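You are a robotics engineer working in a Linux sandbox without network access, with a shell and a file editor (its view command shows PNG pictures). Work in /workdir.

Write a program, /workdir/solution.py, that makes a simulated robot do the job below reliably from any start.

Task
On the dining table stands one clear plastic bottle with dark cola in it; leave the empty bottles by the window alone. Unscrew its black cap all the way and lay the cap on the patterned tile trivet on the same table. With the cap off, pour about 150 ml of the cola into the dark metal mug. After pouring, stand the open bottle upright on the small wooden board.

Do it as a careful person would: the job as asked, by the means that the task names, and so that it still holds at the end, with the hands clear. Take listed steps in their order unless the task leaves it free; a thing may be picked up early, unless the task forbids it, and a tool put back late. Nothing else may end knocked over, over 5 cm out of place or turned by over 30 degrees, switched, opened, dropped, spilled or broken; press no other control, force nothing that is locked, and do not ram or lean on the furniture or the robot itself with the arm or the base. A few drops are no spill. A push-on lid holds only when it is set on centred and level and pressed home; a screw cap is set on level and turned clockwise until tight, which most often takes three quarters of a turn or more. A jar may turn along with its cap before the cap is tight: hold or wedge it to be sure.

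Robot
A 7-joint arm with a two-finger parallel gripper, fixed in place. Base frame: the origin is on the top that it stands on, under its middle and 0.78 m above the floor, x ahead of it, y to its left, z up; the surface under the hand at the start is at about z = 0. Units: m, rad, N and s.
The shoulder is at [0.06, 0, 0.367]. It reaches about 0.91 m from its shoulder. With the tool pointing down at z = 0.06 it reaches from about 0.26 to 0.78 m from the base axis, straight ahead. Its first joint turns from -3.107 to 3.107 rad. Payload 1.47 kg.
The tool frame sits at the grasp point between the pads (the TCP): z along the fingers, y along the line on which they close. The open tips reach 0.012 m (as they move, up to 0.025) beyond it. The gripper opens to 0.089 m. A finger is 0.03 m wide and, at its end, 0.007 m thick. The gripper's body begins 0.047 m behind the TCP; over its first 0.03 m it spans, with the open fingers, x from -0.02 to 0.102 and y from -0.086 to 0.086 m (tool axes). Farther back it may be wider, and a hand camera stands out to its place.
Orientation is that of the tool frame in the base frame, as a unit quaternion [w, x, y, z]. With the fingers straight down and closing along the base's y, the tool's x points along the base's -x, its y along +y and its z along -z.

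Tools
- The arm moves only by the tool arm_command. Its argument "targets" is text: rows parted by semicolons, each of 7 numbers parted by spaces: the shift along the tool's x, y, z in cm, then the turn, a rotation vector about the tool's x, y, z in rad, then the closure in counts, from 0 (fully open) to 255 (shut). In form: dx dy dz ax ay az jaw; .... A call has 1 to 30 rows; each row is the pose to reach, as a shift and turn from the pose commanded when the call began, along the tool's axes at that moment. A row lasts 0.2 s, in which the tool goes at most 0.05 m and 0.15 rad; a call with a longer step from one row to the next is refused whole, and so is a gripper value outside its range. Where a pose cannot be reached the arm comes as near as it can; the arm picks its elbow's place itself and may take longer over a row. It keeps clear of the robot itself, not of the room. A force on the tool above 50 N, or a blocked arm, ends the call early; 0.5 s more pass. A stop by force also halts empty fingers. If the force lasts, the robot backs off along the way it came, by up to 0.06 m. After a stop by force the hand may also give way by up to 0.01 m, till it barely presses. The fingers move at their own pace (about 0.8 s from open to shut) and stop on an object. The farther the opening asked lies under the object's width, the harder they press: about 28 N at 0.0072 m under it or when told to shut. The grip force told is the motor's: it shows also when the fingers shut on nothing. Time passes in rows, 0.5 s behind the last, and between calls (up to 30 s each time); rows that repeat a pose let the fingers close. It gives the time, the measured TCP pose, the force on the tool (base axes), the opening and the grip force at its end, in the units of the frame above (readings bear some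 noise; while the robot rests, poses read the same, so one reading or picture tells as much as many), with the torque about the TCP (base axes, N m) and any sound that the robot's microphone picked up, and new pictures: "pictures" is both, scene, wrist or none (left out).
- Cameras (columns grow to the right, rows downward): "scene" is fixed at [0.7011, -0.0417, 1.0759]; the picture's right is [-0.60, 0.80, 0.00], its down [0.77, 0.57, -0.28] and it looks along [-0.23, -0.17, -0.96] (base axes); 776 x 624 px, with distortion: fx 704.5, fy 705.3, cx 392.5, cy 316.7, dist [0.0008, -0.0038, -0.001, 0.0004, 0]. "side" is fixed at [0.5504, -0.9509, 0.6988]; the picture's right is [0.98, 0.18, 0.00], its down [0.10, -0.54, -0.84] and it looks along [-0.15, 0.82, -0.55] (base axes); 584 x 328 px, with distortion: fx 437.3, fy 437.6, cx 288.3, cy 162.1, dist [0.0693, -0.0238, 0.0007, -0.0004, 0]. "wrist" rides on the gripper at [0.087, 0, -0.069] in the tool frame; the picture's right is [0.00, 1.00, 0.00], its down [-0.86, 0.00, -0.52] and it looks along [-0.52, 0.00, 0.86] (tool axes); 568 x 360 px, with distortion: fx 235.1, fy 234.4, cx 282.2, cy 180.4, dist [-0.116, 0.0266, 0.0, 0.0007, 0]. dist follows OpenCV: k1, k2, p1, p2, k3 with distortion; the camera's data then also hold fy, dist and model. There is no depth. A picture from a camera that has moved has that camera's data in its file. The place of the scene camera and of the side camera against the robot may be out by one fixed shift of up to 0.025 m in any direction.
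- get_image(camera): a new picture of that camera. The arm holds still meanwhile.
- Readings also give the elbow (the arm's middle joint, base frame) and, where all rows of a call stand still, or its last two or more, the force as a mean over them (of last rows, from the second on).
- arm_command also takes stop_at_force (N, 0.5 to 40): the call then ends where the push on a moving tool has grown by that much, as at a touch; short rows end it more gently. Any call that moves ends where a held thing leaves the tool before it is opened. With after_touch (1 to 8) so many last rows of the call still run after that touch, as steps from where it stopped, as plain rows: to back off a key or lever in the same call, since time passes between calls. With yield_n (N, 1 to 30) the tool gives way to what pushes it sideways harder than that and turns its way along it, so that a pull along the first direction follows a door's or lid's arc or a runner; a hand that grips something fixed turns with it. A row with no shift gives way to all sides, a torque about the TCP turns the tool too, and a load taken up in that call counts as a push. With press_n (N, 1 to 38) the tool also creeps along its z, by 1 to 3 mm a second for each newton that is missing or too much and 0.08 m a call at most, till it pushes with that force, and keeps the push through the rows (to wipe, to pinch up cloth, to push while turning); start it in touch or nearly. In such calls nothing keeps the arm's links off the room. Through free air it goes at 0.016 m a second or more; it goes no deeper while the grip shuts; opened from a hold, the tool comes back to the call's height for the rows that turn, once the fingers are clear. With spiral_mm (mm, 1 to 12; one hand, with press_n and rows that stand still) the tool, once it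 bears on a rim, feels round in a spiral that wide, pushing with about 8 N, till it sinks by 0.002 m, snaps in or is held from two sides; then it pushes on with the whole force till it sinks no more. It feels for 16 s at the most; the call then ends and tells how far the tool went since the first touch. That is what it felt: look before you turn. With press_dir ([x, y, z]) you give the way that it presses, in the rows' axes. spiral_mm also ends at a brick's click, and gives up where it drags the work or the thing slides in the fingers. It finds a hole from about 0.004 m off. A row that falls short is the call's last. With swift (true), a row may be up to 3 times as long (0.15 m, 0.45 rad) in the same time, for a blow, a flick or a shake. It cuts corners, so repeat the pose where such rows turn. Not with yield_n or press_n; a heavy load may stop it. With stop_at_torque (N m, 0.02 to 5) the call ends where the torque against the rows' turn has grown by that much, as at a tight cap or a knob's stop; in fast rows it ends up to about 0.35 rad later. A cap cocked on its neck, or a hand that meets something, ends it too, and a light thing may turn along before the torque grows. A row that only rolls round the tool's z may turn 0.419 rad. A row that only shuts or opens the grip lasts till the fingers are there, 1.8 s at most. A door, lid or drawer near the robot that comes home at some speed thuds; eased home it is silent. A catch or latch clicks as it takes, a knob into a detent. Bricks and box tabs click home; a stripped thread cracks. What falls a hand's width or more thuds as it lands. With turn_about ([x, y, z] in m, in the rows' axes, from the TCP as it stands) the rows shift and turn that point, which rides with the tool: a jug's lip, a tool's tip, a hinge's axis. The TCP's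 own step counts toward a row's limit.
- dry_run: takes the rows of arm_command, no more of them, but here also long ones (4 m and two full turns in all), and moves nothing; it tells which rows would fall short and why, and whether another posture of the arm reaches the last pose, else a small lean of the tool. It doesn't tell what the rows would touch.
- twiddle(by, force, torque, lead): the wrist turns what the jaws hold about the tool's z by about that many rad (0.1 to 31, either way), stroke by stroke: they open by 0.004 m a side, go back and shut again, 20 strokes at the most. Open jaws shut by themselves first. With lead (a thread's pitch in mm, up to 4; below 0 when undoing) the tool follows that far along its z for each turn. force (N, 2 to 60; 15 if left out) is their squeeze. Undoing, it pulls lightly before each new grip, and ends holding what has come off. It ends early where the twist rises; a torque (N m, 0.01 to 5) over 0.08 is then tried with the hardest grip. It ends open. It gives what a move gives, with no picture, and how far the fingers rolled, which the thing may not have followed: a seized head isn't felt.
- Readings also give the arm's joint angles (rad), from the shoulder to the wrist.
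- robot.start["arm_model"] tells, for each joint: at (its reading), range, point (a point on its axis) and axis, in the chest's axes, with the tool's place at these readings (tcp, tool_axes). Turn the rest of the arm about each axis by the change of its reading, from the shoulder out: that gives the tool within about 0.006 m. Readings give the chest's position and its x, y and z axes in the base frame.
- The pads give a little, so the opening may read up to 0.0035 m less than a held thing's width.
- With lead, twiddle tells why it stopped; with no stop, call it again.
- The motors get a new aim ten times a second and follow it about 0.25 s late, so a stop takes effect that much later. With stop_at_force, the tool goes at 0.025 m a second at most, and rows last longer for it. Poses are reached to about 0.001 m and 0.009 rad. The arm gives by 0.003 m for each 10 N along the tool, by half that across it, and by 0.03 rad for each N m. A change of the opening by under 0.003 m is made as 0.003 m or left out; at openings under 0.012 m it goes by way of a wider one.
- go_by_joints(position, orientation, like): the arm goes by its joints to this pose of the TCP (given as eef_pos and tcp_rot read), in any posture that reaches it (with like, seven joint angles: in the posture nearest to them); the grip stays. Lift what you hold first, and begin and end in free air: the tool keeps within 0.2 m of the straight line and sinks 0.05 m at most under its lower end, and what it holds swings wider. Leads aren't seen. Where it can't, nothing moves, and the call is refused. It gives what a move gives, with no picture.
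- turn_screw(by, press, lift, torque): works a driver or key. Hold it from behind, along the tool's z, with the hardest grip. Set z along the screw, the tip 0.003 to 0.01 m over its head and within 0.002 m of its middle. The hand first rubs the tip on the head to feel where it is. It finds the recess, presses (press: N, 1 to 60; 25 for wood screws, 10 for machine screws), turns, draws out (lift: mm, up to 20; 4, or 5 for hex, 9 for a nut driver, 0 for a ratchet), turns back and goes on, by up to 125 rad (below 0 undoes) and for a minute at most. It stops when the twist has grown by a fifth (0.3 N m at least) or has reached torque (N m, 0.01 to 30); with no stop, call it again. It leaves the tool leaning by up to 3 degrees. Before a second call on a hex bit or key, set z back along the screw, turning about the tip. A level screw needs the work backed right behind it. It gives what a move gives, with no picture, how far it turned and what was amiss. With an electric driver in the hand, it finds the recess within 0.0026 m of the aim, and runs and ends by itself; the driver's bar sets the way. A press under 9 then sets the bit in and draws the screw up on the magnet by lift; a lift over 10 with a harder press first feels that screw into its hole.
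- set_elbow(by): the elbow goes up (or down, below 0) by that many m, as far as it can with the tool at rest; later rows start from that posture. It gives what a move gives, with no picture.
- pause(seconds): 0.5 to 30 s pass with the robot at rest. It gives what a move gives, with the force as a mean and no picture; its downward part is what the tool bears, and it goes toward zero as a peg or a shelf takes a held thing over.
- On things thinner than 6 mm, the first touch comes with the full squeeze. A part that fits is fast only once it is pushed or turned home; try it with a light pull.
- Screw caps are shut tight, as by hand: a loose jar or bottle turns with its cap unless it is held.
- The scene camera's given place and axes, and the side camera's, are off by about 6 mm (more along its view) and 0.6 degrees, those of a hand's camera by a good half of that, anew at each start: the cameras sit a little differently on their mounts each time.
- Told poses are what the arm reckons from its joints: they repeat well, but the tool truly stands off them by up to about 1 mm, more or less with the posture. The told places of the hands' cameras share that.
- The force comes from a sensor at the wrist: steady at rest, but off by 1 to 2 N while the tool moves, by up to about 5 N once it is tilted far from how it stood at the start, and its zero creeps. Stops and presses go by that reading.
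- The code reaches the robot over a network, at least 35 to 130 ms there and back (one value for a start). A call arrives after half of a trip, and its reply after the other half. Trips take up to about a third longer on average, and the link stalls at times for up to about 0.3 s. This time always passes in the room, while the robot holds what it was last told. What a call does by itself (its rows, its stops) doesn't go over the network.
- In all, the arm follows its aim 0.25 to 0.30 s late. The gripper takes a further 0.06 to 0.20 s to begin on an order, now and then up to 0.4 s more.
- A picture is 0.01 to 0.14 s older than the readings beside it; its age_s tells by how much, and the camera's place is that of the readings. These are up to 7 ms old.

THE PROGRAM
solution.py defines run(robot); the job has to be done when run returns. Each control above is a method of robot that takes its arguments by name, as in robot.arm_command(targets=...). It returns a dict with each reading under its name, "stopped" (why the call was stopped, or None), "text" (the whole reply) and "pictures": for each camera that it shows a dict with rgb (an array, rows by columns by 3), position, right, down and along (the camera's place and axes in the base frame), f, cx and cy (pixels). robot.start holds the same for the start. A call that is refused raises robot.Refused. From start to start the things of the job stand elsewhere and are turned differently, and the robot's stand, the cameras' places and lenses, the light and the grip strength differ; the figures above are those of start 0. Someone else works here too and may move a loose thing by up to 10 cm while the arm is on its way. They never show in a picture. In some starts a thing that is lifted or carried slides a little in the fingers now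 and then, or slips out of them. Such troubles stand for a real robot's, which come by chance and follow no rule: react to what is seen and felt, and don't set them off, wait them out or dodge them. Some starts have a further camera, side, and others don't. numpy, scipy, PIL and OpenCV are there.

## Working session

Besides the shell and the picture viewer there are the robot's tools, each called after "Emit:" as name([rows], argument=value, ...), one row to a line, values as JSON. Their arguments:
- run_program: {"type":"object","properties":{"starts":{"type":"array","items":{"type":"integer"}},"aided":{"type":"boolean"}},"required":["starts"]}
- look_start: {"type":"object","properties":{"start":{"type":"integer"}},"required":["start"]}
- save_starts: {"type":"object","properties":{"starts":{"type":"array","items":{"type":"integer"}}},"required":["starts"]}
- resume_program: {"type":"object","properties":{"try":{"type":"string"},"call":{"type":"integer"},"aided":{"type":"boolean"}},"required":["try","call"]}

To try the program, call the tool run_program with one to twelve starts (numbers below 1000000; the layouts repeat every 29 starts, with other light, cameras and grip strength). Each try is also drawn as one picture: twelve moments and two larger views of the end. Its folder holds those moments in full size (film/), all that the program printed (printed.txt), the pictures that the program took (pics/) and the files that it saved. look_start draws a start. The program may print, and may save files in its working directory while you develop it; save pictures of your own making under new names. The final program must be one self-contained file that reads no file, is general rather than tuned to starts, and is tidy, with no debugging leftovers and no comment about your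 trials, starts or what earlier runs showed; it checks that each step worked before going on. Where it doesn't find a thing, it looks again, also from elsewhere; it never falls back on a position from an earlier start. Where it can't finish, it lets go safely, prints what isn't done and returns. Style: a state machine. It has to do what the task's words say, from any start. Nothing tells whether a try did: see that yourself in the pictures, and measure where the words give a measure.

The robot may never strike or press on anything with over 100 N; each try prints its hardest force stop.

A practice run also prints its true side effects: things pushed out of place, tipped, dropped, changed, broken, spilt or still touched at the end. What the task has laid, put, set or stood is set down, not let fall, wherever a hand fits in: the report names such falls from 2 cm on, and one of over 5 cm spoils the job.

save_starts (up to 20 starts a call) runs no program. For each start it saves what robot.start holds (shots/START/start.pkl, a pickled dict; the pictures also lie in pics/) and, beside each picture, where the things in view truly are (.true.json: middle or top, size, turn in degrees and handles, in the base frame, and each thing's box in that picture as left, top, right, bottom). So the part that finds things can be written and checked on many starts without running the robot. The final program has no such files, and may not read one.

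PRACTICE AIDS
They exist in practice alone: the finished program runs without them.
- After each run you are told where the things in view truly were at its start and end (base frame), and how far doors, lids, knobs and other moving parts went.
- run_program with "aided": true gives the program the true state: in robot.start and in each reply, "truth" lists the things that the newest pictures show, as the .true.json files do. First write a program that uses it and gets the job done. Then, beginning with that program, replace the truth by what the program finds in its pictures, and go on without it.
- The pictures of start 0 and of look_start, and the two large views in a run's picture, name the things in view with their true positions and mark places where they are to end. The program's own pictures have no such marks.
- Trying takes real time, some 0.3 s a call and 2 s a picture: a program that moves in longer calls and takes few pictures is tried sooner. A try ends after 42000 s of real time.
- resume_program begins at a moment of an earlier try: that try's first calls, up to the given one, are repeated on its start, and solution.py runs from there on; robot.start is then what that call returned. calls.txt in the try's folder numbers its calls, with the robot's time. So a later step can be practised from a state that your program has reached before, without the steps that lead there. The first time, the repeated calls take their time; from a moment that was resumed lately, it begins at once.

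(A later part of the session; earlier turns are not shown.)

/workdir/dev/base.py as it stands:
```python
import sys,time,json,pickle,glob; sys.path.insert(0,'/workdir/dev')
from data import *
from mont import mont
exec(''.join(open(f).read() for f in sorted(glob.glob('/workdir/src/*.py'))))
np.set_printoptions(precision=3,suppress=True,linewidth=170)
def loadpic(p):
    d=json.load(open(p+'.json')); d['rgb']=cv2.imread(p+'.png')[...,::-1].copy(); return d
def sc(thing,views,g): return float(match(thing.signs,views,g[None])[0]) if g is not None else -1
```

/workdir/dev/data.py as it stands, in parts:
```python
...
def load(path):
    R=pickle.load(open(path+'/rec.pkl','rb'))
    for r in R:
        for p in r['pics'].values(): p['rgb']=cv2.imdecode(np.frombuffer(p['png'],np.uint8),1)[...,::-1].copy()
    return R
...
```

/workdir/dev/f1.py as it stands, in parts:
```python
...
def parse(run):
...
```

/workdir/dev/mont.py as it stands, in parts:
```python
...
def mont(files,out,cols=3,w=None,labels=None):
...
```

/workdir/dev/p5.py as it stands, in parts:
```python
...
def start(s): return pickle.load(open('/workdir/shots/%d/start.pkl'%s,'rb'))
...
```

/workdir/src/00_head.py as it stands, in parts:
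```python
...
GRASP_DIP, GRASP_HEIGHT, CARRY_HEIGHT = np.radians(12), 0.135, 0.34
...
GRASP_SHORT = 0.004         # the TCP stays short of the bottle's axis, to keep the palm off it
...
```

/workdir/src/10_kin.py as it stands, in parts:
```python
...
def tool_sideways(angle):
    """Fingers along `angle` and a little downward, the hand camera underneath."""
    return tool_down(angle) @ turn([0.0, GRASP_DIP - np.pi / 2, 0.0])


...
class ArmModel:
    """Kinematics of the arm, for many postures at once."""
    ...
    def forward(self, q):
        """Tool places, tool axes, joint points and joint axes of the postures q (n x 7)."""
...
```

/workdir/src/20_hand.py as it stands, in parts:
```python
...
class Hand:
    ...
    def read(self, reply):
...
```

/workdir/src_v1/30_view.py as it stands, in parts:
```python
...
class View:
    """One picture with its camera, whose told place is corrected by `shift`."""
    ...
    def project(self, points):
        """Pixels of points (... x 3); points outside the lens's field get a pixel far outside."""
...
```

```bash
cd /workdir; awk '/s  grip_bottle/{f=1} f' runs/016_start102/log.txt | sed 's/ M \[[^]]*\]//; s/stopped in row/STOP/' | cut -c1-190 | head -150
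```

```text
  99.1 s  grip_bottle
   . 107.4 swing<grip_bottle [0.531  0.2079 0.4206] F [-0.62 -1.09 -1.11] w 0.0887 0.1 q [ 0.51 -0.08  0.3   2.31 -1.56  1.2  -0.94]  
   . 109.8 move<grip_bottle [0.5308 0.2086 0.1765] F [-0.72 -0.99 -1.01] w 0.0887 0.2 q [ 0.58  0.55  0.28  2.26 -1.82  1.41 -0.37]  
      find bottle 1 reach 0.04 [0.709 0.123 0.   ] 0.49 d=0.018 
   . 111.3 move<grip_bottle [0.6109 0.1714 0.1399] F [-0.82 -1.19 -1.21] w 0.0887 0.1 q [ 0.48  0.71  0.17  2.09 -2.    1.3  -0.37]  
      find bottle 1 reach 0.04 [0.6982 0.1286 0.    ] 0.59 d=0.006 
      LEVEL 599.6844844768167 level 0.1255 score 0.76 second 0.34 spot [0.6936 0.1309 0.    ] floor 0.005 origin [0.5346 0.2103 0.0708]
   . 115.7 move<grip_bottle [0.6907 0.1323 0.1406] F [-1.02 -0.89 -1.31] w 0.0887 0.1 q [ 0.39  0.79  0.09  1.91 -2.11  1.16 -0.42]  
   . 117.2 weigh<tare<grip_bottle [0.6905 0.1324 0.1407] F [-0.89 -0.9  -1.31] w 0.0887 0.0 q [ 0.39  0.79  0.09  1.91 -2.11  1.16 -0.42]  
   . 118.9 move<grip<grip_bottle [0.6903 0.1323 0.1406] F [-0.18 -0.11  0.14] w 0.0792 27.3 q [ 0.39  0.79  0.09  1.91 -2.11  1.16 -0.42]  
   . 120.5 move<rise<grip_bottle [0.6912 0.1334 0.1565] F [ 1.97 -0.09  3.6 ] w 0.0792 28.0 q [ 0.39  0.75  0.09  1.92 -2.11  1.15 -0.44]  
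   . 122.1 weigh<grip_bottle [0.6913 0.1332 0.1565] F [1.84 0.84 3.22] w 0.0792 27.6 q [ 0.39  0.75  0.09  1.92 -2.1   1.15 -0.44]  
 122.1 s  carry_bottle
   . 124.7 move<rise<carry_bottle [0.6911 0.1331 0.3378] F [ 0.37 -0.39 -7.4 ] w 0.0792 27.4 q [ 0.35  0.33  0.1   2.01 -1.93  0.98 -0.77]  
      STANDS mug sight 1.00 borne 0.73 [0.002 0.002 0.   ]
      STANDS board sight 1.00 borne 0.90 [0. 0. 0.]
 124.7 s  pour
   . 129.6 move<pour [0.5427 0.4123 0.3398] F [ 0.67 -0.09 -6.8 ] w 0.0792 27.7 q [ 0.65  0.32  0.34  2.05 -1.93  1.06 -0.8 ]  
      STANDS mug sight 0.53 borne 0.75 [0.    0.002 0.   ]
      PRIOR -497
   . 133.6 tilt<_tl<pour [0.5404 0.5001 0.2255] F [ 0.07  0.41 -6.2 ] w 0.0792 27.9 q [ 0.68  0.75  0.4   1.85 -2.29  1.24  0.34]  
      tilt 55.00 -> 54.60 from 0.30 held -497 gone 0.0
      STANDS mug sight 0.98 borne 0.72 [0.002 0.    0.   ]
   . 136.9 tilt<_tl<dose<pour [0.5403 0.5099 0.2155] F [-0.33  0.31 -4.2 ] w 0.0789 25.6 q [ 0.63  0.88  0.49  1.83 -2.48  1.46  1.17]  
      tilt 100.00 -> 100.82 from 54.60 held -497 gone 0.0
   . 138.0 weigh<dose<pour [0.5405 0.5095 0.2151] F [-0.3   0.15 -3.12] w 0.0789 25.7 q [ 0.63  0.88  0.49  1.83 -2.48  1.46  1.17]  
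      flow w 3.120 held -497 gone 0.0 rate 0.0
   . 139.0 weigh<dose<pour [0.5405 0.5095 0.2151] F [-0.28  0.09 -2.03] w 0.0789 25.7 q [ 0.63  0.88  0.49  1.83 -2.48  1.46  1.17]  
      flow w 2.030 held -497 gone 0.0 rate 0.0
   . 140.1 weigh<dose<pour [0.5405 0.5095 0.2151] F [-0.29  0.07 -1.57] w 0.0789 24.9 q [ 0.63  0.88  0.49  1.83 -2.48  1.46  1.17]  
      flow w 1.570 held -497 gone 0.0 rate 0.0
   . 141.2 weigh<dose<pour [0.5405 0.5094 0.2151] F [-0.28  0.05 -1.35] w 0.0789 25.3 q [ 0.63  0.88  0.49  1.83 -2.48  1.46  1.17]  
      flow w 1.350 held -497 gone 0.0 rate 0.0
   . 142.2 weigh<dose<pour [0.5405 0.5094 0.2151] F [-0.28  0.06 -1.25] w 0.0789 25.7 q [ 0.63  0.88  0.49  1.83 -2.48  1.46  1.17]  
      flow w 1.250 held -497 gone 0.0 rate 0.0
   . 143.3 weigh<dose<pour [0.5405 0.5094 0.2151] F [-0.3   0.05 -1.18] w 0.0789 25.4 q [ 0.63  0.88  0.49  1.83 -2.48  1.46  1.17]  
      flow w 1.180 held -497 gone 0.0 rate 0.0
   . 144.3 weigh<dose<pour [0.5405 0.5094 0.2151] F [-0.32  0.04 -1.15] w 0.0789 25.5 q [ 0.63  0.88  0.49  1.83 -2.48  1.46  1.17]  
      flow w 1.150 held -497 gone 0.0 rate 0.0
   . 145.4 weigh<dose<pour [0.5405 0.5094 0.2151] F [-0.32  0.03 -1.12] w 0.0789 25.4 q [ 0.63  0.88  0.49  1.83 -2.48  1.46  1.17]  
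      flow w 1.120 held -497 gone 0.0 rate 0.0
   . 146.4 weigh<dose<pour [0.5405 0.5094 0.2151] F [-0.29  0.06 -1.1 ] w 0.0789 25.1 q [ 0.63  0.88  0.49  1.83 -2.48  1.46  1.17]  
      flow w 1.100 held -497 gone 0.0 rate 0.0
   . 147.5 weigh<dose<pour [0.5405 0.5094 0.2151] F [-0.3   0.06 -1.09] w 0.0789 24.8 q [ 0.63  0.88  0.49  1.83 -2.48  1.46  1.17]  
      flow w 1.090 held -497 gone 0.0 rate 0.0
   . 148.5 weigh<dose<pour [0.5405 0.5094 0.2151] F [-0.3   0.06 -1.07] w 0.0789 25.1 q [ 0.63  0.88  0.49  1.83 -2.48  1.46  1.17]  
      flow w 1.070 held -497 gone 0.0 rate 0.0
   . 149.6 weigh<dose<pour [0.5405 0.5095 0.2151] F [-0.29  0.05 -1.07] w 0.0789 25.0 q [ 0.63  0.88  0.49  1.83 -2.48  1.46  1.17]  
      flow w 1.070 held -497 gone 0.0 rate 0.0
   . 150.7 weigh<dose<pour [0.5405 0.5095 0.2151] F [-0.28  0.04 -1.06] w 0.0789 24.8 q [ 0.63  0.88  0.49  1.83 -2.48  1.46  1.17]  
      flow w 1.060 held -497 gone 0.0 rate 0.0
   . 151.7 weigh<dose<pour [0.5405 0.5095 0.2151] F [-0.3   0.05 -1.06] w 0.0789 24.7 q [ 0.63  0.88  0.49  1.83 -2.48  1.46  1.17]  
      flow w 1.060 held -497 gone 0.0 rate 0.0
   . 152.8 weigh<dose<pour [0.5405 0.5095 0.2151] F [-0.3   0.05 -1.03] w 0.0789 24.8 q [ 0.63  0.88  0.49  1.83 -2.48  1.46  1.17]  
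      flow w 1.030 held -497 gone 0.0 rate 0.0
   . 153.8 weigh<dose<pour [0.5405 0.5095 0.2151] F [-0.33  0.03 -1.05] w 0.0789 24.8 q [ 0.63  0.88  0.49  1.83 -2.48  1.46  1.17]  
      flow w 1.050 held -497 gone 0.0 rate 0.0
   . 154.9 weigh<dose<pour [0.5405 0.5094 0.2151] F [-0.32  0.04 -1.03] w 0.0789 24.6 q [ 0.63  0.88  0.49  1.83 -2.48  1.46  1.17]  
      flow w 1.030 held -497 gone 0.0 rate 0.0
   . 155.9 weigh<dose<pour [0.5405 0.5094 0.2151] F [-0.31  0.05 -1.04] w 0.0789 25.0 q [ 0.63  0.88  0.49  1.83 -2.48  1.46  1.17]  
      flow w 1.040 held -497 gone 0.0 rate 0.0
   . 157.0 weigh<dose<pour [0.5405 0.5094 0.2151] F [-0.33  0.03 -1.03] w 0.0789 24.6 q [ 0.63  0.88  0.49  1.83 -2.48  1.46  1.17]  
      flow w 1.030 held -497 gone 0.0 rate 0.0
   . 158.1 weigh<dose<pour [0.5405 0.5094 0.2152] F [-0.31  0.04 -1.03] w 0.0789 25.1 q [ 0.63  0.88  0.49  1.83 -2.48  1.46  1.17]  
      flow w 1.030 held -497 gone 0.0 rate 0.0
   . 159.1 weigh<dose<pour [0.5405 0.5095 0.2151] F [-0.31  0.04 -1.02] w 0.0789 25.3 q [ 0.63  0.88  0.49  1.83 -2.48  1.46  1.17]  
      flow w 1.020 held -497 gone 0.0 rate 0.0
   . 160.2 weigh<dose<pour [0.5405 0.5094 0.2151] F [-0.31  0.04 -1.  ] w 0.0789 25.1 q [ 0.63  0.88  0.49  1.83 -2.48  1.46  1.17]  
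      flow w 1.000 held -497 gone 0.0 rate 0.0
   . 161.2 weigh<dose<pour [0.5405 0.5095 0.2151] F [-0.31  0.03 -1.  ] w 0.0789 24.8 q [ 0.63  0.88  0.49  1.83 -2.48  1.46  1.17]  
      flow w 1.000 held -497 gone 0.0 rate 0.0
   . 162.3 weigh<dose<pour [0.5405 0.5094 0.2151] F [-0.3   0.04 -1.01] w 0.0789 25.2 q [ 0.63  0.88  0.49  1.83 -2.48  1.46  1.17]  
      flow w 1.010 held -497 gone 0.0 rate 0.0
   . 163.3 weigh<dose<pour [0.5405 0.5095 0.2151] F [-0.31  0.06 -1.  ] w 0.0789 25.0 q [ 0.63  0.88  0.49  1.83 -2.48  1.46  1.17]  
      flow w 1.000 held -497 gone 0.0 rate 0.0
   . 164.4 weigh<dose<pour [0.5405 0.5094 0.2151] F [-0.31  0.06 -1.01] w 0.0789 25.2 q [ 0.63  0.88  0.49  1.83 -2.48  1.46  1.17]  
      flow w 1.010 held -497 gone 0.0 rate 0.0
   . 165.5 weigh<dose<pour [0.5405 0.5094 0.2152] F [-0.31  0.05 -1.01] w 0.0789 24.8 q [ 0.63  0.88  0.49  1.83 -2.48  1.46  1.17]  
      flow w 1.010 held -497 gone 0.0 rate 0.0
   . 166.6 weigh<dose<pour [0.5405 0.5094 0.2151] F [-0.3   0.07 -1.  ] w 0.0789 24.6 q [ 0.63  0.88  0.49  1.83 -2.48  1.46  1.17]  
      flow w 1.000 held -497 gone 0.0 rate 0.0
   . 167.7 weigh<dose<pour [0.5405 0.5094 0.2151] F [-0.3   0.06 -0.99] w 0.0789 24.9 q [ 0.63  0.88  0.49  1.83 -2.48  1.46  1.17]  
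      flow w 0.990 held -497 gone 0.0 rate 0.0
   . 168.7 weigh<dose<pour [0.5405 0.5094 0.2151] F [-0.31  0.05 -0.99] w 0.0789 24.8 q [ 0.63  0.88  0.49  1.83 -2.48  1.46  1.17]  
      flow w 0.990 held -497 gone 0.0 rate 0.0
   . 169.8 weigh<dose<pour [0.5405 0.5095 0.2152] F [-0.31  0.05 -0.98] w 0.0789 25.2 q [ 0.63  0.88  0.49  1.83 -2.48  1.46  1.17]  
      flow w 0.980 held -497 gone 0.0 rate 0.0
   . 170.8 weigh<dose<pour [0.5405 0.5095 0.2151] F [-0.3   0.05 -0.97] w 0.0789 24.9 q [ 0.63  0.88  0.49  1.83 -2.48  1.46  1.17]  
      flow w 0.970 held -497 gone 0.0 rate 0.0
   . 171.9 weigh<dose<pour [0.5405 0.5094 0.2152] F [-0.31  0.04 -0.94] w 0.0789 25.4 q [ 0.63  0.88  0.49  1.83 -2.48  1.46  1.17]  
      flow w 0.940 held -497 gone 0.0 rate 0.0
   . 172.9 weigh<dose<pour [0.5405 0.5095 0.2152] F [-0.3   0.02 -0.94] w 0.0789 25.0 q [ 0.63  0.88  0.49  1.83 -2.48  1.46  1.17]  
      flow w 0.940 held -497 gone 0.0 rate 0.0
   . 174.0 weigh<dose<pour [0.5405 0.5095 0.2152] F [-0.29  0.02 -0.93] w 0.0789 25.1 q [ 0.63  0.88  0.49  1.83 -2.48  1.46  1.17]  
      flow w 0.930 held -497 gone 0.0 rate 0.0
   . 175.0 tilt<_tl<dose<pour [0.5403 0.5121 0.202 ] F [-0.03  0.21 -0.8 ] w 0.0789 24.8 q [ 0.65  0.9   0.47  1.81 -2.47  1.44  1.06]  
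      tilt 94.17 -> 94.14 from 100.94 held -497 gone 0.0
   . 181.1 tilt<_tl<pour [0.5421 0.4126 0.3408] F [ 0.37  0.01 -1.3 ] w 0.078 23.6 q [ 0.65  0.32  0.33  2.05 -1.94  1.06 -0.79]  
      tilt 0.00 -> 0.53 from 94.14 held -497 gone 0.0
 181.1 s  carry_bottle
      STANDS mug sight 0.52 borne 0.83 [0.002 0.004 0.   ]
      STANDS board sight 0.32 borne 0.89 [ 0.    -0.002  0.   ]
 181.1 s  pour
   . 183.1 move<pour [0.5422 0.4127 0.3405] F [ 0.77 -0.09 -1.4 ] w 0.078 23.2 q [ 0.65  0.32  0.33  2.05 -1.94  1.05 -0.79]  
      STANDS mug sight 0.53 borne 0.80 [0.002 0.004 0.   ]
      PRIOR -497
   . 187.0 tilt<_tl<pour [0.5403 0.5    0.2246] F [ 0.57 -0.19 -0.9 ] w 0.078 23.5 q [ 0.68  0.75  0.4   1.85 -2.28  1.24  0.35]  
      tilt 55.00 -> 55.08 from 0.15 held -497 gone 0.0
      STANDS mug sight 0.97 borne 0.79 [0.002 0.006 0.   ]
   . 190.4 tilt<_tl<dose<pour [0.5401 0.5089 0.215 ] F [ 0.37  0.21 -1.1 ] w 0.0768 26.9 q [ 0.65  0.87  0.46  1.83 -2.47  1.45  1.17]  
      tilt 100.00 -> 100.02 from 55.08 held -497 gone 0.0
   . 191.4 weigh<dose<pour [0.54   0.5092 0.2147] F [ 0.35  0.22 -1.2 ] w 0.0768 26.1 q [ 0.65  0.87  0.46  1.83 -2.47  1.45  1.17]  
      flow w 1.200 held -497 gone 0.0 rate 0.0
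   . 192.5 weigh<dose<pour [0.54   0.5092 0.2148] F [ 0.35  0.22 -1.22] w 0.0768 26.1 q [ 0.65  0.87  0.46  1.83 -2.47  1.45  1.17]  
      flow w 1.220 held -497 gone 0.0 rate 0.0
   . 193.6 weigh<dose<pour [0.54   0.5092 0.2148] F [ 0.36  0.22 -1.2 ] w 0.0768 26.4 q [ 0.65  0.87  0.46  1.83 -2.47  1.45  1.17]  
      flow w 1.200 held -497 gone 0.0 rate 0.0
   . 194.6 weigh<dose<pour [0.54   0.5092 0.2148] F [ 0.38  0.25 -1.19] w 0.0768 26.5 q [ 0.65  0.87  0.46  1.83 -2.47  1.45  1.17]  
      flow w 1.190 held -497 gone 0.0 rate 0.0
   . 195.7 weigh<dose<pour [0.54   0.5092 0.2148] F [ 0.38  0.25 -1.2 ] w 0.0768 27.0 q [ 0.65  0.87  0.46  1.83 -2.47  1.45  1.17]  
      flow w 1.200 held -497 gone 0.0 rate 0.0
   . 196.8 weigh<dose<pour [0.54   0.5092 0.2148] F [ 0.36  0.24 -1.2 ] w 0.0768 26.3 q [ 0.65  0.87  0.46  1.83 -2.47  1.45  1.17]  
      flow w 1.200 held -497 gone 0.0 rate 0.0
   . 197.8 weigh<dose<pour [0.54   0.5092 0.2148] F [ 0.36  0.23 -1.2 ] w 0.0768 26.1 q [ 0.65  0.87  0.46  1.83 -2.47  1.45  1.17]  
      flow w 1.200 held -497 gone 0.0 rate 0.0
   . 198.9 weigh<dose<pour [0.54   0.5092 0.2148] F [ 0.36  0.23 -1.19] w 0.0768 26.5 q [ 0.65  0.87  0.46  1.83 -2.47  1.45  1.17]  
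      flow w 1.190 held -497 gone 0.0 rate 0.0
   . 199.9 weigh<dose<pour [0.54   0.5092 0.2148] F [ 0.35  0.24 -1.18] w 0.0768 26.6 q [ 0.65  0.87  0.46  1.83 -2.47  1.45  1.17]  
      flow w 1.180 held -497 gone 0.0 rate 0.0
   . 201.0 weigh<dose<pour [0.54   0.5092 0.2148] F [ 0.35  0.24 -1.18] w 0.0768 26.8 q [ 0.65  0.87  0.46  1.83 -2.47  1.45  1.17]  
      flow w 1.180 held -497 gone 0.0 rate 0.0
   . 202.0 weigh<dose<pour [0.54   0.5092 0.2148] F [ 0.33  0.25 -1.19] w 0.0768 26.3 q [ 0.65  0.87  0.46  1.83 -2.47  1.45  1.17]  
      flow w 1.190 held -497 gone 0.0 rate 0.0
   . 203.1 weigh<dose<pour [0.54   0.5092 0.2148] F [ 0.33  0.23 -1.19] w 0.0768 27.0 q [ 0.65  0.87  0.46  1.83 -2.47  1.45  1.17]  
      flow w 1.190 held -497 gone 0.0 rate 0.0
   . 204.1 weigh<dose<pour [0.54   0.5092 0.2148] F [ 0.33  0.25 -1.16] w 0.0768 26.3 q [ 0.65  0.87  0.46  1.83 -2.47  1.45  1.17]  
      flow w 1.160 held -497 gone 0.0 rate 0.0
   . 205.2 weigh<dose<pour [0.54   0.5092 0.2148] F [ 0.33  0.23 -1.15] w 0.0768 26.3 q [ 0.65  0.87  0.46  1.83 -2.47  1.45  1.17]  
      flow w 1.150 held -497 gone 0.0 rate 0.0
   . 206.2 weigh<dose<pour [0.54   0.5092 0.2148] F [ 0.3   0.25 -1.14] w 0.0768 26.2 q [ 0.65  0.87  0.46  1.83 -2.47  1.45  1.17]  
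      flow w 1.140 held -497 gone 0.0 rate 0.0
   . 207.3 weigh<dose<pour [0.54   0.5092 0.2148] F [ 0.31  0.24 -1.13] w 0.0768 26.4 q [ 0.65  0.87  0.46  1.83 -2.47  1.45  1.17]  
      flow w 1.130 held -497 gone 0.0 rate 0.0
   . 208.4 weigh<dose<pour [0.54   0.5092 0.2148] F [ 0.27  0.25 -1.12] w 0.0768 26.3 q [ 0.65  0.87  0.46  1.83 -2.47  1.45  1.17]  
      flow w 1.120 held -497 gone 0.0 rate 0.0
   . 209.4 weigh<dose<pour [0.54   0.5092 0.2148] F [ 0.26  0.24 -1.13] w 0.0768 25.8 q [ 0.65  0.87  0.46  1.83 -2.47  1.45  1.17]  
      flow w 1.130 held -497 gone 0.0 rate 0.0
   . 210.5 weigh<dose<pour [0.54   0.5092 0.2148] F [ 0.26  0.23 -1.13] w 0.0768 26.5 q [ 0.65  0.87  0.46  1.83 -2.47  1.45  1.17]  
      flow w 1.130 held -497 gone 0.0 rate 0.0
   . 211.5 weigh<dose<pour [0.54   0.5092 0.2148] F [ 0.25  0.24 -1.14] w 0.0768 26.1 q [ 0.65  0.87  0.46  1.83 -2.47  1.45  1.17]  
```

View /workdir/runs/016_start102/film.png

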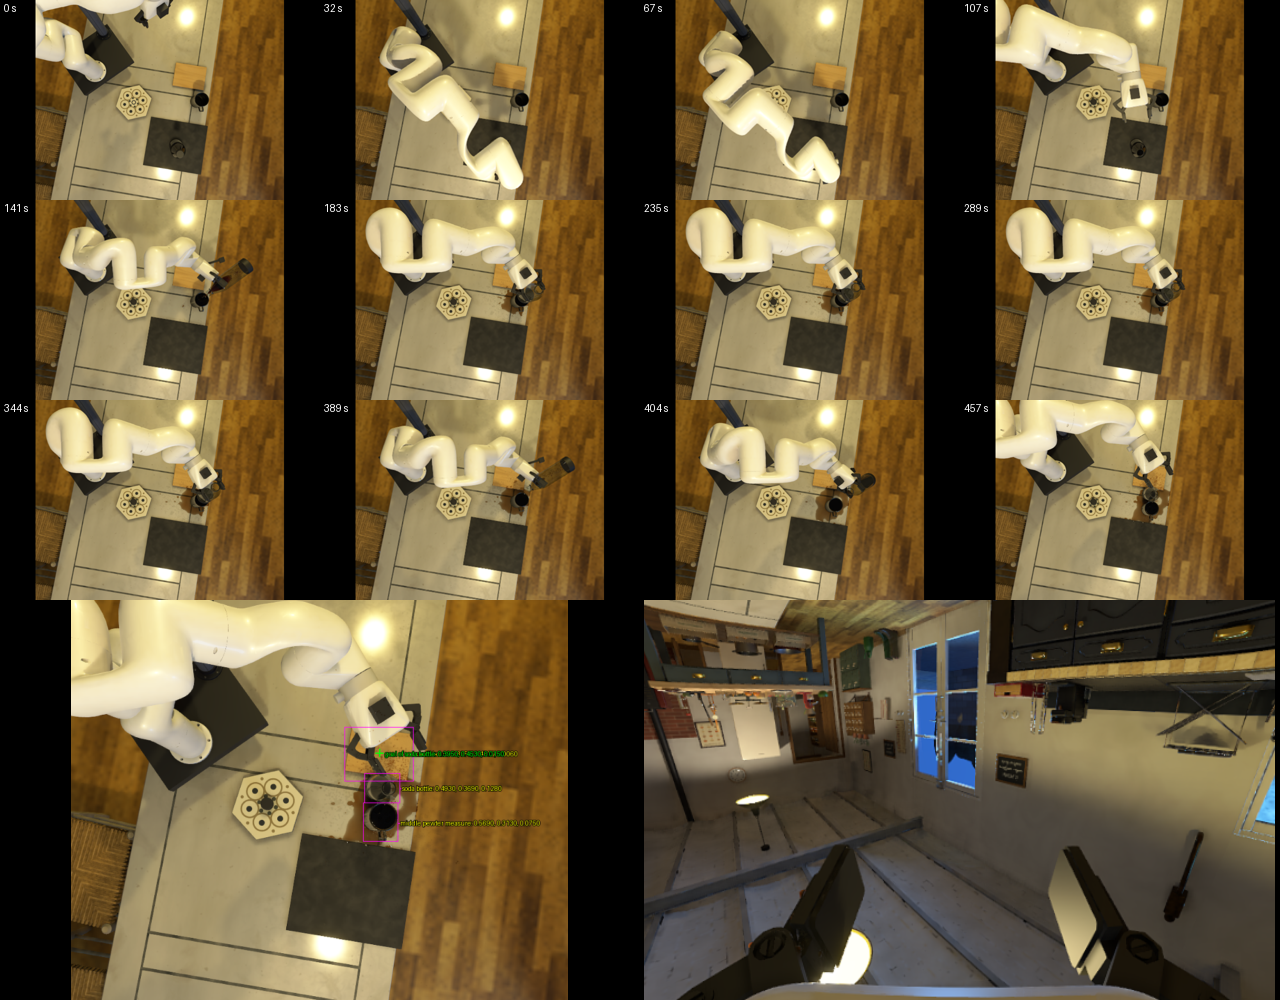

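```bash
cd /workdir; grep -A7 "weigh<tare<grip_bottle" runs/016_start102/log.txt | cut -c1-200; for s in 103 104 105; do echo == $s; awk '/weigh<tare<grip_bottle/{f=1} f' runs/016_start$s/log.txt | sed 's/stopped in row/STOP/; s/ q \[[^]]*\]//' | cut -c1-150 | grep -v "find\|swing"; grep LEVEL runs/016_start$s/log.txt|cut -c1-100; done
```

```text
   . 117.2 weigh<tare<grip_bottle [0.6905 0.1324 0.1407] F [-0.89 -0.9  -1.31] M [-0.08, -0.26, 0.16] w 0.0887 0.0 q [ 0.39  0.79  0.09  1.91 -2.11  1.16 -0.42]  
   . 118.9 move<grip<grip_bottle [0.6903 0.1323 0.1406] F [-0.18 -0.11  0.14] M [-0.01, -0.41, 0.17] w 0.0792 27.3 q [ 0.39  0.79  0.09  1.91 -2.11  1.16 -0.42]  
   . 120.5 move<rise<grip_bottle [0.6912 0.1334 0.1565] F [ 1.97 -0.09  3.6 ] M [0.0, -0.24, 0.13] w 0.0792 28.0 q [ 0.39  0.75  0.09  1.92 -2.11  1.15 -0.44]  
   . 122.1 weigh<grip_bottle [0.6913 0.1332 0.1565] F [1.84 0.84 3.22] M [-0.1, -0.13, 0.17] w 0.0792 27.6 q [ 0.39  0.75  0.09  1.92 -2.1   1.15 -0.44]  
 122.1 s  carry_bottle
   . 124.7 move<rise<carry_bottle [0.6911 0.1331 0.3378] F [ 0.37 -0.39 -7.4 ] M [-0.06, -0.24, 0.18] w 0.0792 27.4 q [ 0.35  0.33  0.1   2.01 -1.93  0.98 -0.77]  
      STANDS mug sight 1.00 borne 0.73 [0.002 0.002 0.   ]
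      STANDS board sight 1.00 borne 0.90 [0. 0. 0.]
== 103
   . 114.8 weigh<tare<grip_bottle [0.6582 0.1581 0.1393] F [ 0.13  0.31 -0.43] M [-0.04, -0.01, 0.0] w 0.0888 0.0  
   . 116.6 move<grip<grip_bottle [0.6576 0.1584 0.1394] F [-0.57  0.03  0.18] M [-0.06, -0.16, 0.05] w 0.0792 27.8  
   . 118.1 move<rise<grip_bottle [0.6582 0.1578 0.1542] F [ 0.06  0.07 -9.16] M [-0.08, 0.0, 0.0] w 0.0792 27.4  
   . 119.7 weigh<grip_bottle [0.6582 0.1581 0.1541] F [-0.06 -0.12 -9.32] M [-0.04, -0.02, 0.0] w 0.0792 27.8  
 119.7 s  carry_bottle
   . 122.5 move<rise<carry_bottle [0.6586 0.1578 0.3402] F [-0.14 -0.03 -9.36] M [-0.06, -0.01, 0.0] w 0.0792 27.6  
      STANDS mug sight 1.00 borne 0.83 [0. 0. 0.]
      STANDS board sight 1.00 borne 0.89 [-0.002 -0.002  0.   ]
 122.5 s  pour
   . 127.1 move<pour [0.4828 0.3841 0.3413] F [ 0.16 -0.13 -9.26] M [-0.09, 0.0, 0.07] w 0.0792 27.4  
      STANDS mug sight 0.00 borne 0.00 [-0.006 -0.006  0.   ]
      PRIOR 755
   . 131.2 tilt<_tl<pour [0.3967 0.4009 0.2253] F [-0.14  0.07 -9.16] M [-0.18, -0.38, 0.03] w 0.0792 27.2  
      tilt 55.00 -> 54.85 from 0.22 held 755 gone 0.0
      STANDS mug sight 0.67 borne 0.88 [-0.002  0.     0.   ]
   . 133.7 tilt<_tl<dose<pour [0.3813 0.4021 0.1868] F [-0.14  0.17 -9.46] M [-0.08, -0.37, 0.03] w 0.0792 27.9  
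      tilt 82.05 -> 81.99 from 54.85 held 755 gone 12.8
   . 134.8 weigh<dose<pour [0.3814 0.4021 0.187 ] F [-0.21  0.29 -8.73] M [-0.12, -0.36, 0.03] w 0.0792 27.5  
      flow w 8.730 held 755 gone 56.7 rate 36.0
   . 135.9 weigh<dose<pour [0.3814 0.4021 0.187 ] F [-0.14  0.29 -8.3 ] M [-0.15, -0.36, 0.02] w 0.0792 27.2  
      flow w 8.300 held 803 gone 125.5 rate 24.8
   . 137.3 tilt<_tl<dose<pour [0.3825 0.4024 0.1852] F [-0.24 -0.43 -7.76] M [-0.15, -0.4, 0.01] w 0.0792 27.3  
      tilt 75.34 -> 75.29 from 81.99 held 803 gone 151.4
   . 142.3 tilt<_tl<pour [0.483  0.3829 0.3392] F [-0.04  0.07 -7.86] M [-0.07, -0.01, 0.0] w 0.0792 28.0  
      tilt 0.00 -> 0.46 from 75.29 held 803 gone 151.4
 142.3 s  carry_bottle
   . 143.2 move<rise<carry_bottle [0.4828 0.3837 0.3399] F [-0.14 -0.03 -7.86] M [-0.07, -0.01, 0.0] w 0.0792 28.3  
      STANDS mug sight 0.00 borne 0.00 [-0.006 -0.006  0.   ]
      STANDS board sight 0.75 borne 0.86 [-0.004  0.     0.   ]
 143.2 s  stand_bottle
   . 146.0 move<stand_bottle [0.3491 0.4902 0.3393] F [-0.14 -0.03 -8.06] M [-0.05, -0.02, 0.02] w 0.0792 27.2  
      STANDS mug sight 1.00 borne 0.82 [0. 0. 0.]
      STANDS board sight 0.39 borne 0.91 [-0.002 -0.002  0.   ]
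   . 148.2 move<stand_bottle [0.3496 0.4893 0.217 ] F [ 0.06 -0.13 -7.56] M [-0.12, 0.0, 0.02] w 0.0792 26.9  
   . 151.5 move<touch_down<stand_bottle [0.3496 0.4898 0.1555] F [ 0.36 -0.03 -6.56] M [-0.16, 0.03, 0.07] w 0.0792 27.4  
   . 152.6 move<touch_down<stand_bottle [0.3496 0.49   0.1555] F [ 0.76 -0.33 -3.56] M [-0.11, 0.0, 0.03] w 0.0792 27.4 STOP 3: the force on the tool 
   . 153.9 move<touch_down<stand_bottle [0.3494 0.4899 0.1556] F [ 1.26 -0.53 -2.66] M [-0.13, -0.01, 0.06] w 0.0792 26.6 STOP 3: the force on the too
   . 155.4 move<grip<stand_bottle [0.3495 0.4901 0.1557] F [ 0.26 -0.14 -0.9 ] M [-0.04, -0.03, -0.01] w 0.0888 0.1  
   . 157.2 move<stand_bottle [0.3275 0.4037 0.1472] F [-0.04  0.07  0.14] M [-0.05, -0.01, 0.01] w 0.0888 0.0  
      LEVEL 635.5222026726424 level 0.1330 score 0.79 second 0.25 spot [0.3499 0.4936 0.    ] floor 0.012 origin [0.3047 0.3209 0.0787]
          151 ml by weight
          119 ml by level
   . 160.0 move<rise<stand_bottle [0.3276 0.4028 0.4196] F [ 0.26  0.17 -0.16] M [-0.02, 0.0, 0.05] w 0.0888 0.0  
 160.0 s  survey
Done, with 135 ml poured.
      LEVEL 754.5034270827839 level 0.1579 score 0.89 second 0.64 spot [0.6603 0.1615 0.    ] floor 
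      LEVEL 635.5222026726424 level 0.1330 score 0.79 second 0.25 spot [0.3499 0.4936 0.    ] floor 
== 104
   . 120.5 weigh<tare<grip_bottle [0.6881 0.1252 0.1401] F [ 0.18  0.01 -0.01] M [-0.06, 0.05, -0.02] w 0.0889 0.1  
   . 122.3 move<grip<grip_bottle [0.688  0.1252 0.14  ] F [-0.04  0.04  0.11] M [-0.11, 0.14, -0.07] w 0.0779 27.9  
   . 124.6 move<rise<grip_bottle [0.6888 0.1254 0.1558] F [ 0.07  0.09 -7.59] M [-0.04, 0.08, -0.03] w 0.0779 27.8  
   . 126.2 weigh<grip_bottle [0.6886 0.1254 0.1556] F [ 0.1  -0.01 -7.51] M [-0.04, 0.09, -0.02] w 0.0779 27.5  
 126.2 s  carry_bottle
   . 129.0 move<rise<carry_bottle [0.6884 0.1252 0.34  ] F [ 0.27 -0.01 -7.49] M [-0.04, 0.06, -0.03] w 0.0779 28.2  
      STANDS mug sight 1.00 borne 0.84 [0. 0. 0.]
      STANDS board sight 1.00 borne 0.90 [-0.002  0.     0.   ]
 129.0 s  pour
   . 133.9 move<pour [0.5451 0.3869 0.3383] F [ 0.17 -0.11 -7.49] M [-0.08, 0.07, 0.02] w 0.0779 28.2  
      STANDS mug sight 0.05 borne 0.34 [ 0.006 -0.004  0.   ]
      PRIOR 608
   . 138.0 tilt<_tl<pour [0.5482 0.299  0.2254] F [ 0.07 -0.11 -7.49] M [0.28, 0.11, 0.02] w 0.0779 27.8  
      tilt 55.00 -> 54.79 from 0.19 held 608 gone 0.0
      STANDS mug sight 0.34 borne 0.85 [ 0.002 -0.004  0.   ]
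   . 140.7 tilt<_tl<dose<pour [0.5469 0.2846 0.1907] F [-0.13  0.09 -7.49] M [0.17, 0.06, -0.01] w 0.0779 27.9  
      tilt 85.93 -> 86.40 from 54.79 held 608 gone 9.3
   . 141.8 weigh<dose<pour [0.5471 0.2845 0.1908] F [-0.01  0.   -7.16] M [0.17, 0.05, 0.0] w 0.0779 27.8  
      flow w 7.160 held 608 gone 53.7 rate 40.2
   . 142.9 weigh<dose<pour [0.5471 0.2846 0.1908] F [ 0.    0.03 -6.77] M [0.17, 0.08, 0.01] w 0.0779 27.5  
      flow w 6.770 held 621 gone 96.7 rate 27.8
   . 144.1 weigh<dose<pour [0.5471 0.2845 0.1909] F [ 0.    0.01 -6.52] M [0.16, 0.05, -0.02] w 0.0779 28.4  
      flow w 6.520 held 615 gone 120.0 rate 18.6
   . 145.2 weigh<dose<pour [0.5471 0.2846 0.1909] F [-0.01  0.03 -6.33] M [0.15, 0.07, 0.0] w 0.0779 27.4  
      flow w 6.330 held 617 gone 139.5 rate 14.1
   . 146.4 tilt<_tl<dose<pour [0.5478 0.2854 0.1857] F [ 0.17  0.19 -6.29] M [0.19, 0.06, -0.02] w 0.0779 28.1  
      tilt 79.75 -> 79.75 from 86.28 held 617 gone 152.7
   . 151.7 tilt<_tl<pour [0.5436 0.3864 0.3394] F [ 0.17 -0.01 -6.29] M [-0.09, 0.06, 0.01] w 0.0779 27.4  
      tilt 0.00 -> 0.07 from 79.75 held 617 gone 152.7
 151.7 s  carry_bottle
   . 152.6 move<rise<carry_bottle [0.5438 0.386  0.3404] F [ 0.07 -0.11 -6.39] M [-0.08, 0.04, 0.02] w 0.0779 27.4  
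      STANDS mug sight 0.06 borne 0.33 [ 0.006 -0.002  0.   ]
      STANDS board sight 0.31 borne 0.89 [ 0.    -0.002  0.   ]
 152.6 s  stand_bottle
   . 156.2 move<stand_bottle [0.3943 0.4547 0.3387] F [-0.13 -0.01 -6.39] M [-0.09, 0.02, 0.01] w 0.0779 26.9  
      STANDS mug sight 1.00 borne 0.79 [0. 0. 0.]
      STANDS board sight 0.73 borne 0.90 [-0.002  0.     0.   ]
   . 158.5 move<stand_bottle [0.3928 0.4546 0.2172] F [-0.13 -0.11 -6.39] M [-0.1, 0.03, 0.03] w 0.0779 27.6  
   . 161.8 move<touch_down<stand_bottle [0.3939 0.4544 0.1548] F [ 0.07 -0.01 -5.89] M [-0.12, 0.1, 0.03] w 0.0779 27.6  
   . 163.8 move<touch_down<stand_bottle [0.3934 0.4549 0.147 ] F [-0.13  0.79 -3.59] M [-0.1, 0.02, 0.01] w 0.0779 27.6 STOP 7: the force on the tool 
   . 165.1 move<touch_down<stand_bottle [0.3933 0.455  0.147 ] F [-0.13  0.39 -3.19] M [-0.11, -0.02, 0.02] w 0.0779 27.1 STOP 3: the force on the too
   . 166.1 move<grip<stand_bottle [0.3933 0.455  0.1471] F [-0.03  0.06 -0.86] M [-0.09, 0.01, 0.02] w 0.0889 0.0  
   . 168.0 move<stand_bottle [0.3096 0.4309 0.1472] F [-0.13 -0.11  0.01] M [-0.09, 0.03, 0.03] w 0.0889 0.0  
      LEVEL 467.80168151617784 level 0.0979 score 0.90 second 0.33 spot [0.3975 0.4556 0.    ] floor 0.012 origin [0.2258 0.4069 0.0749]
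          153 ml by weight
          140 ml by level
   . 170.8 move<rise<stand_bottle [0.309  0.4324 0.4198] F [0.07 0.09 0.11] M [-0.1, 0.04, 0.02] w 0.0889 0.0  
 170.8 s  survey
Done, with 147 ml poured.
      LEVEL 608.285536843815 level 0.1273 score 0.78 second 0.30 spot [0.692  0.1223 0.    ] floor 0
      LEVEL 467.80168151617784 level 0.0979 score 0.90 second 0.33 spot [0.3975 0.4556 0.    ] floor
== 105
   . 136.6 weigh<tare<grip_bottle [0.7232 0.0905 0.1403] F [ 0.77 -0.73  0.97] M [-0.14, 0.14, 0.14] w 0.0884 0.0  
   . 138.4 move<grip<grip_bottle [0.7234 0.0905 0.1405] F [-1.56  0.18  0.68] M [-0.11, 0.22, 0.15] w 0.0788 27.9  
   . 139.6 move<rise<grip_bottle [0.7236 0.0901 0.1545] F [-0.01  0.49 -8.04] M [-0.16, 0.14, 0.07] w 0.0788 28.2  
   . 141.2 weigh<grip_bottle [0.7238 0.0901 0.1545] F [ 0.03  0.59 -7.99] M [-0.15, 0.14, 0.06] w 0.0788 27.4  
 141.2 s  carry_bottle
   . 143.8 move<rise<carry_bottle [0.7226 0.0907 0.3387] F [-0.21  0.19 -8.34] M [-0.15, 0.15, 0.09] w 0.0788 28.0  
      STANDS mug sight 1.00 borne 0.89 [0.    0.002 0.   ]
      STANDS board sight 1.00 borne 0.88 [0. 0. 0.]
 143.8 s  pour
   . 148.7 move<pour [0.602  0.3865 0.3416] F [-0.01 -0.21 -7.84] M [-0.21, 0.05, 0.1] w 0.0781 25.9  
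      STANDS mug sight 0.00 borne 0.00 [-0.006 -0.006  0.   ]
      PRIOR 603
   . 152.7 tilt<_tl<pour [0.5192 0.4135 0.225 ] F [ 0.09  0.39 -8.04] M [-0.31, -0.34, 0.09] w 0.0772 23.8  
      tilt 55.00 -> 54.65 from 0.17 held 603 gone 0.0
      STANDS mug sight 0.60 borne 0.91 [-0.002  0.002  0.   ]
   . 155.3 tilt<_tl<dose<pour [0.5038 0.4172 0.1916] F [ 0.39  0.39 -7.84] M [-0.29, -0.3, 0.13] w 0.0772 24.0  
      tilt 86.08 -> 86.31 from 54.65 held 603 gone 8.4
   . 156.4 weigh<dose<pour [0.504  0.4172 0.1914] F [ 0.16  0.26 -7.79] M [-0.23, -0.28, 0.07] w 0.0772 24.2  
      flow w 7.790 held 603 gone 50.1 rate 38.0
   . 157.5 weigh<dose<pour [0.504  0.4172 0.1914] F [ 0.17  0.26 -7.44] M [-0.26, -0.28, 0.11] w 0.0772 23.9  
      flow w 7.440 held 606 gone 85.7 rate 25.5
   . 158.5 weigh<dose<pour [0.5039 0.4171 0.1914] F [ 0.17  0.26 -7.17] M [-0.25, -0.28, 0.09] w 0.0772 24.2  
      flow w 7.170 held 615 gone 114.1 rate 19.5
   . 159.6 weigh<dose<pour [0.5039 0.4171 0.1914] F [ 0.15  0.23 -7.01] M [-0.23, -0.27, 0.09] w 0.0772 23.9  
      flow w 7.010 held 611 gone 129.1 rate 14.3
   . 161.5 tilt<_tl<dose<pour [0.5058 0.4177 0.1854] F [-0.41  0.19 -6.64] M [-0.29, -0.32, 0.04] w 0.0772 24.6  
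      tilt 79.66 -> 79.63 from 86.35 held 611 gone 149.8
   . 166.8 tilt<_tl<pour [0.601  0.3871 0.3392] F [-0.21  0.09 -6.54] M [-0.17, 0.03, 0.06] w 0.0768 23.8  
      tilt 0.00 -> 0.50 from 79.63 held 611 gone 149.8
 166.8 s  carry_bottle
   . 167.6 move<rise<carry_bottle [0.6023 0.387  0.34  ] F [-0.21 -0.11 -6.54] M [-0.17, 0.04, 0.07] w 0.0768 23.3  
      STANDS mug sight 0.00 borne 0.00 [-0.006 -0.006  0.   ]
      STANDS board sight 0.71 borne 0.83 [-0.002  0.002  0.   ]
 167.6 s  stand_bottle
   . 170.3 move<stand_bottle [0.4297 0.4119 0.3398] F [-0.01 -0.31 -7.14] M [-0.08, 0.01, 0.13] w 0.0768 22.7  
      STANDS mug sight 1.00 borne 0.89 [0.    0.002 0.   ]
      STANDS board sight 0.54 borne 0.89 [0.002 0.    0.   ]
   . 172.5 move<stand_bottle [0.4325 0.4103 0.2176] F [ 0.09 -0.11 -6.34] M [-0.2, 0.0, 0.11] w 0.0768 23.4  
   . 176.0 move<touch_down<stand_bottle [0.4311 0.4107 0.1598] F [ 0.19  0.59 -4.44] M [-0.06, -0.03, 0.02] w 0.0768 23.3 STOP 13: the force on the to
   . 177.2 move<touch_down<stand_bottle [0.4313 0.4105 0.1598] F [ 0.29  0.29 -3.84] M [-0.07, 0.01, 0.05] w 0.0768 23.4 STOP 3: the force on the tool
   . 178.4 move<touch_down<stand_bottle [0.4318 0.4106 0.1598] F [ 0.19 -0.21 -3.84] M [-0.04, -0.04, 0.04] w 0.0768 23.7 STOP 3: the force on the too
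   . 179.6 move<grip<stand_bottle [0.4318 0.4107 0.1598] F [-0.14 -0.09 -1.44] M [-0.08, -0.02, 0.06] w 0.0889 0.1  
   . 181.4 move<stand_bottle [0.4245 0.3225 0.1469] F [-0.01 -0.11 -0.54] M [-0.09, -0.02, 0.09] w 0.0889 0.0  
      LEVEL 466.36817278834485 level 0.0976 score 0.93 second 0.31 spot [0.4316 0.4147 0.    ] floor 0.012 origin [0.4167 0.2366 0.0762]
          150 ml by weight
          136 ml by level
   . 184.2 move<rise<stand_bottle [0.4252 0.3228 0.4203] F [ 0.09  0.29 -0.44] M [-0.11, -0.01, 0.09] w 0.0889 0.0  
 184.2 s  survey
 191.3 s  survey
 199.8 s  survey
Done, with 143 ml poured.
      LEVEL 602.5515019324828 level 0.1261 score 0.88 second 0.40 spot [0.7264 0.0936 0.    ] floor 
      LEVEL 466.36817278834485 level 0.0976 score 0.93 second 0.31 spot [0.4316 0.4147 0.    ] floor
```

```bash
cd /workdir; cat > dev/h1.py <<'EOF'
exec(open('/workdir/dev/f1.py').read().split("if __name__")[0])
import os
# scene picture at the 55 deg check with the bottle outline expected from the TCP
M=ArmModel(pickle.load(open('shots/0/start.pkl','rb')))
ims=[];lab=[]
for run in sys.argv[1:]:
    R=parse(run); r=[r for r in R if r['who'].startswith('tilt<_tl<pour')][0]
    calls=[l.split() for l in open(run+'/calls.txt')]; n=[int(c[0]) for c in calls if float(c[1])>=r['t']-0.01 and c[3]=='get_image'][0]
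    txt=open(run+'/log.txt').read(); F=re.findall(r'find mug 1 reach (\S+) \[(.*?)\]',txt)[-6:]; F=np.array([f[1].split() for f in F],float); err=(F[1::2]-F[::2]).mean(0)
    p=loadpic(run+'/pics/%03d_scene'%n); v=View(p,-err); tcp,tool=M.forward(r['q'][None])[:2]; Rm=tool[0]@tool_sideways(0).T
    im=cv2.resize(p['rgb'][...,::-1],None,fx=2,fy=2,interpolation=cv2.INTER_CUBIC); a=np.linspace(0,2*np.pi,40); C=[]
    for rad,z in((.04,0),(.04,.172),(.016,.248)):
        P=r['p']+np.stack([GRASP_SHORT+rad*np.cos(a),rad*np.sin(a),0*a+z-GRASP_HEIGHT],1)@Rm.T; px=v.project(P)*2+.5; C.append(px.mean(0))
        for x in px: cv2.circle(im,(int(x[0]),int(x[1])),1,(0,0,255),-1)
    c=((C[0]+C[2])/2).astype(int); im=cv2.copyMakeBorder(im,300,300,300,300,0); ims.append(((im[c[1]:c[1]+600,c[0]:c[0]+600]/255)**.6*255).astype(np.uint8)); lab.append(run[-8:])
mont(ims,'view/h1.png',2,labels=lab)
EOF
python3 dev/h1.py runs/016_start10{2,3,4,5}
```

```text
Traceback (most recent call last):
  File "/workdir/dev/h1.py", line 10, in <module>
    p=loadpic(run+'/pics/%03d_scene'%n); v=View(p,-err); tcp,tool=M.forward(r['q'][None])[:2]; Rm=tool[0]@tool_sideways(0).T
  File "<string>", line 7, in loadpic
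FileNotFoundError: [Errno 2] No such file or directory: 'runs/016_start102/pics/081_scene.json'
```

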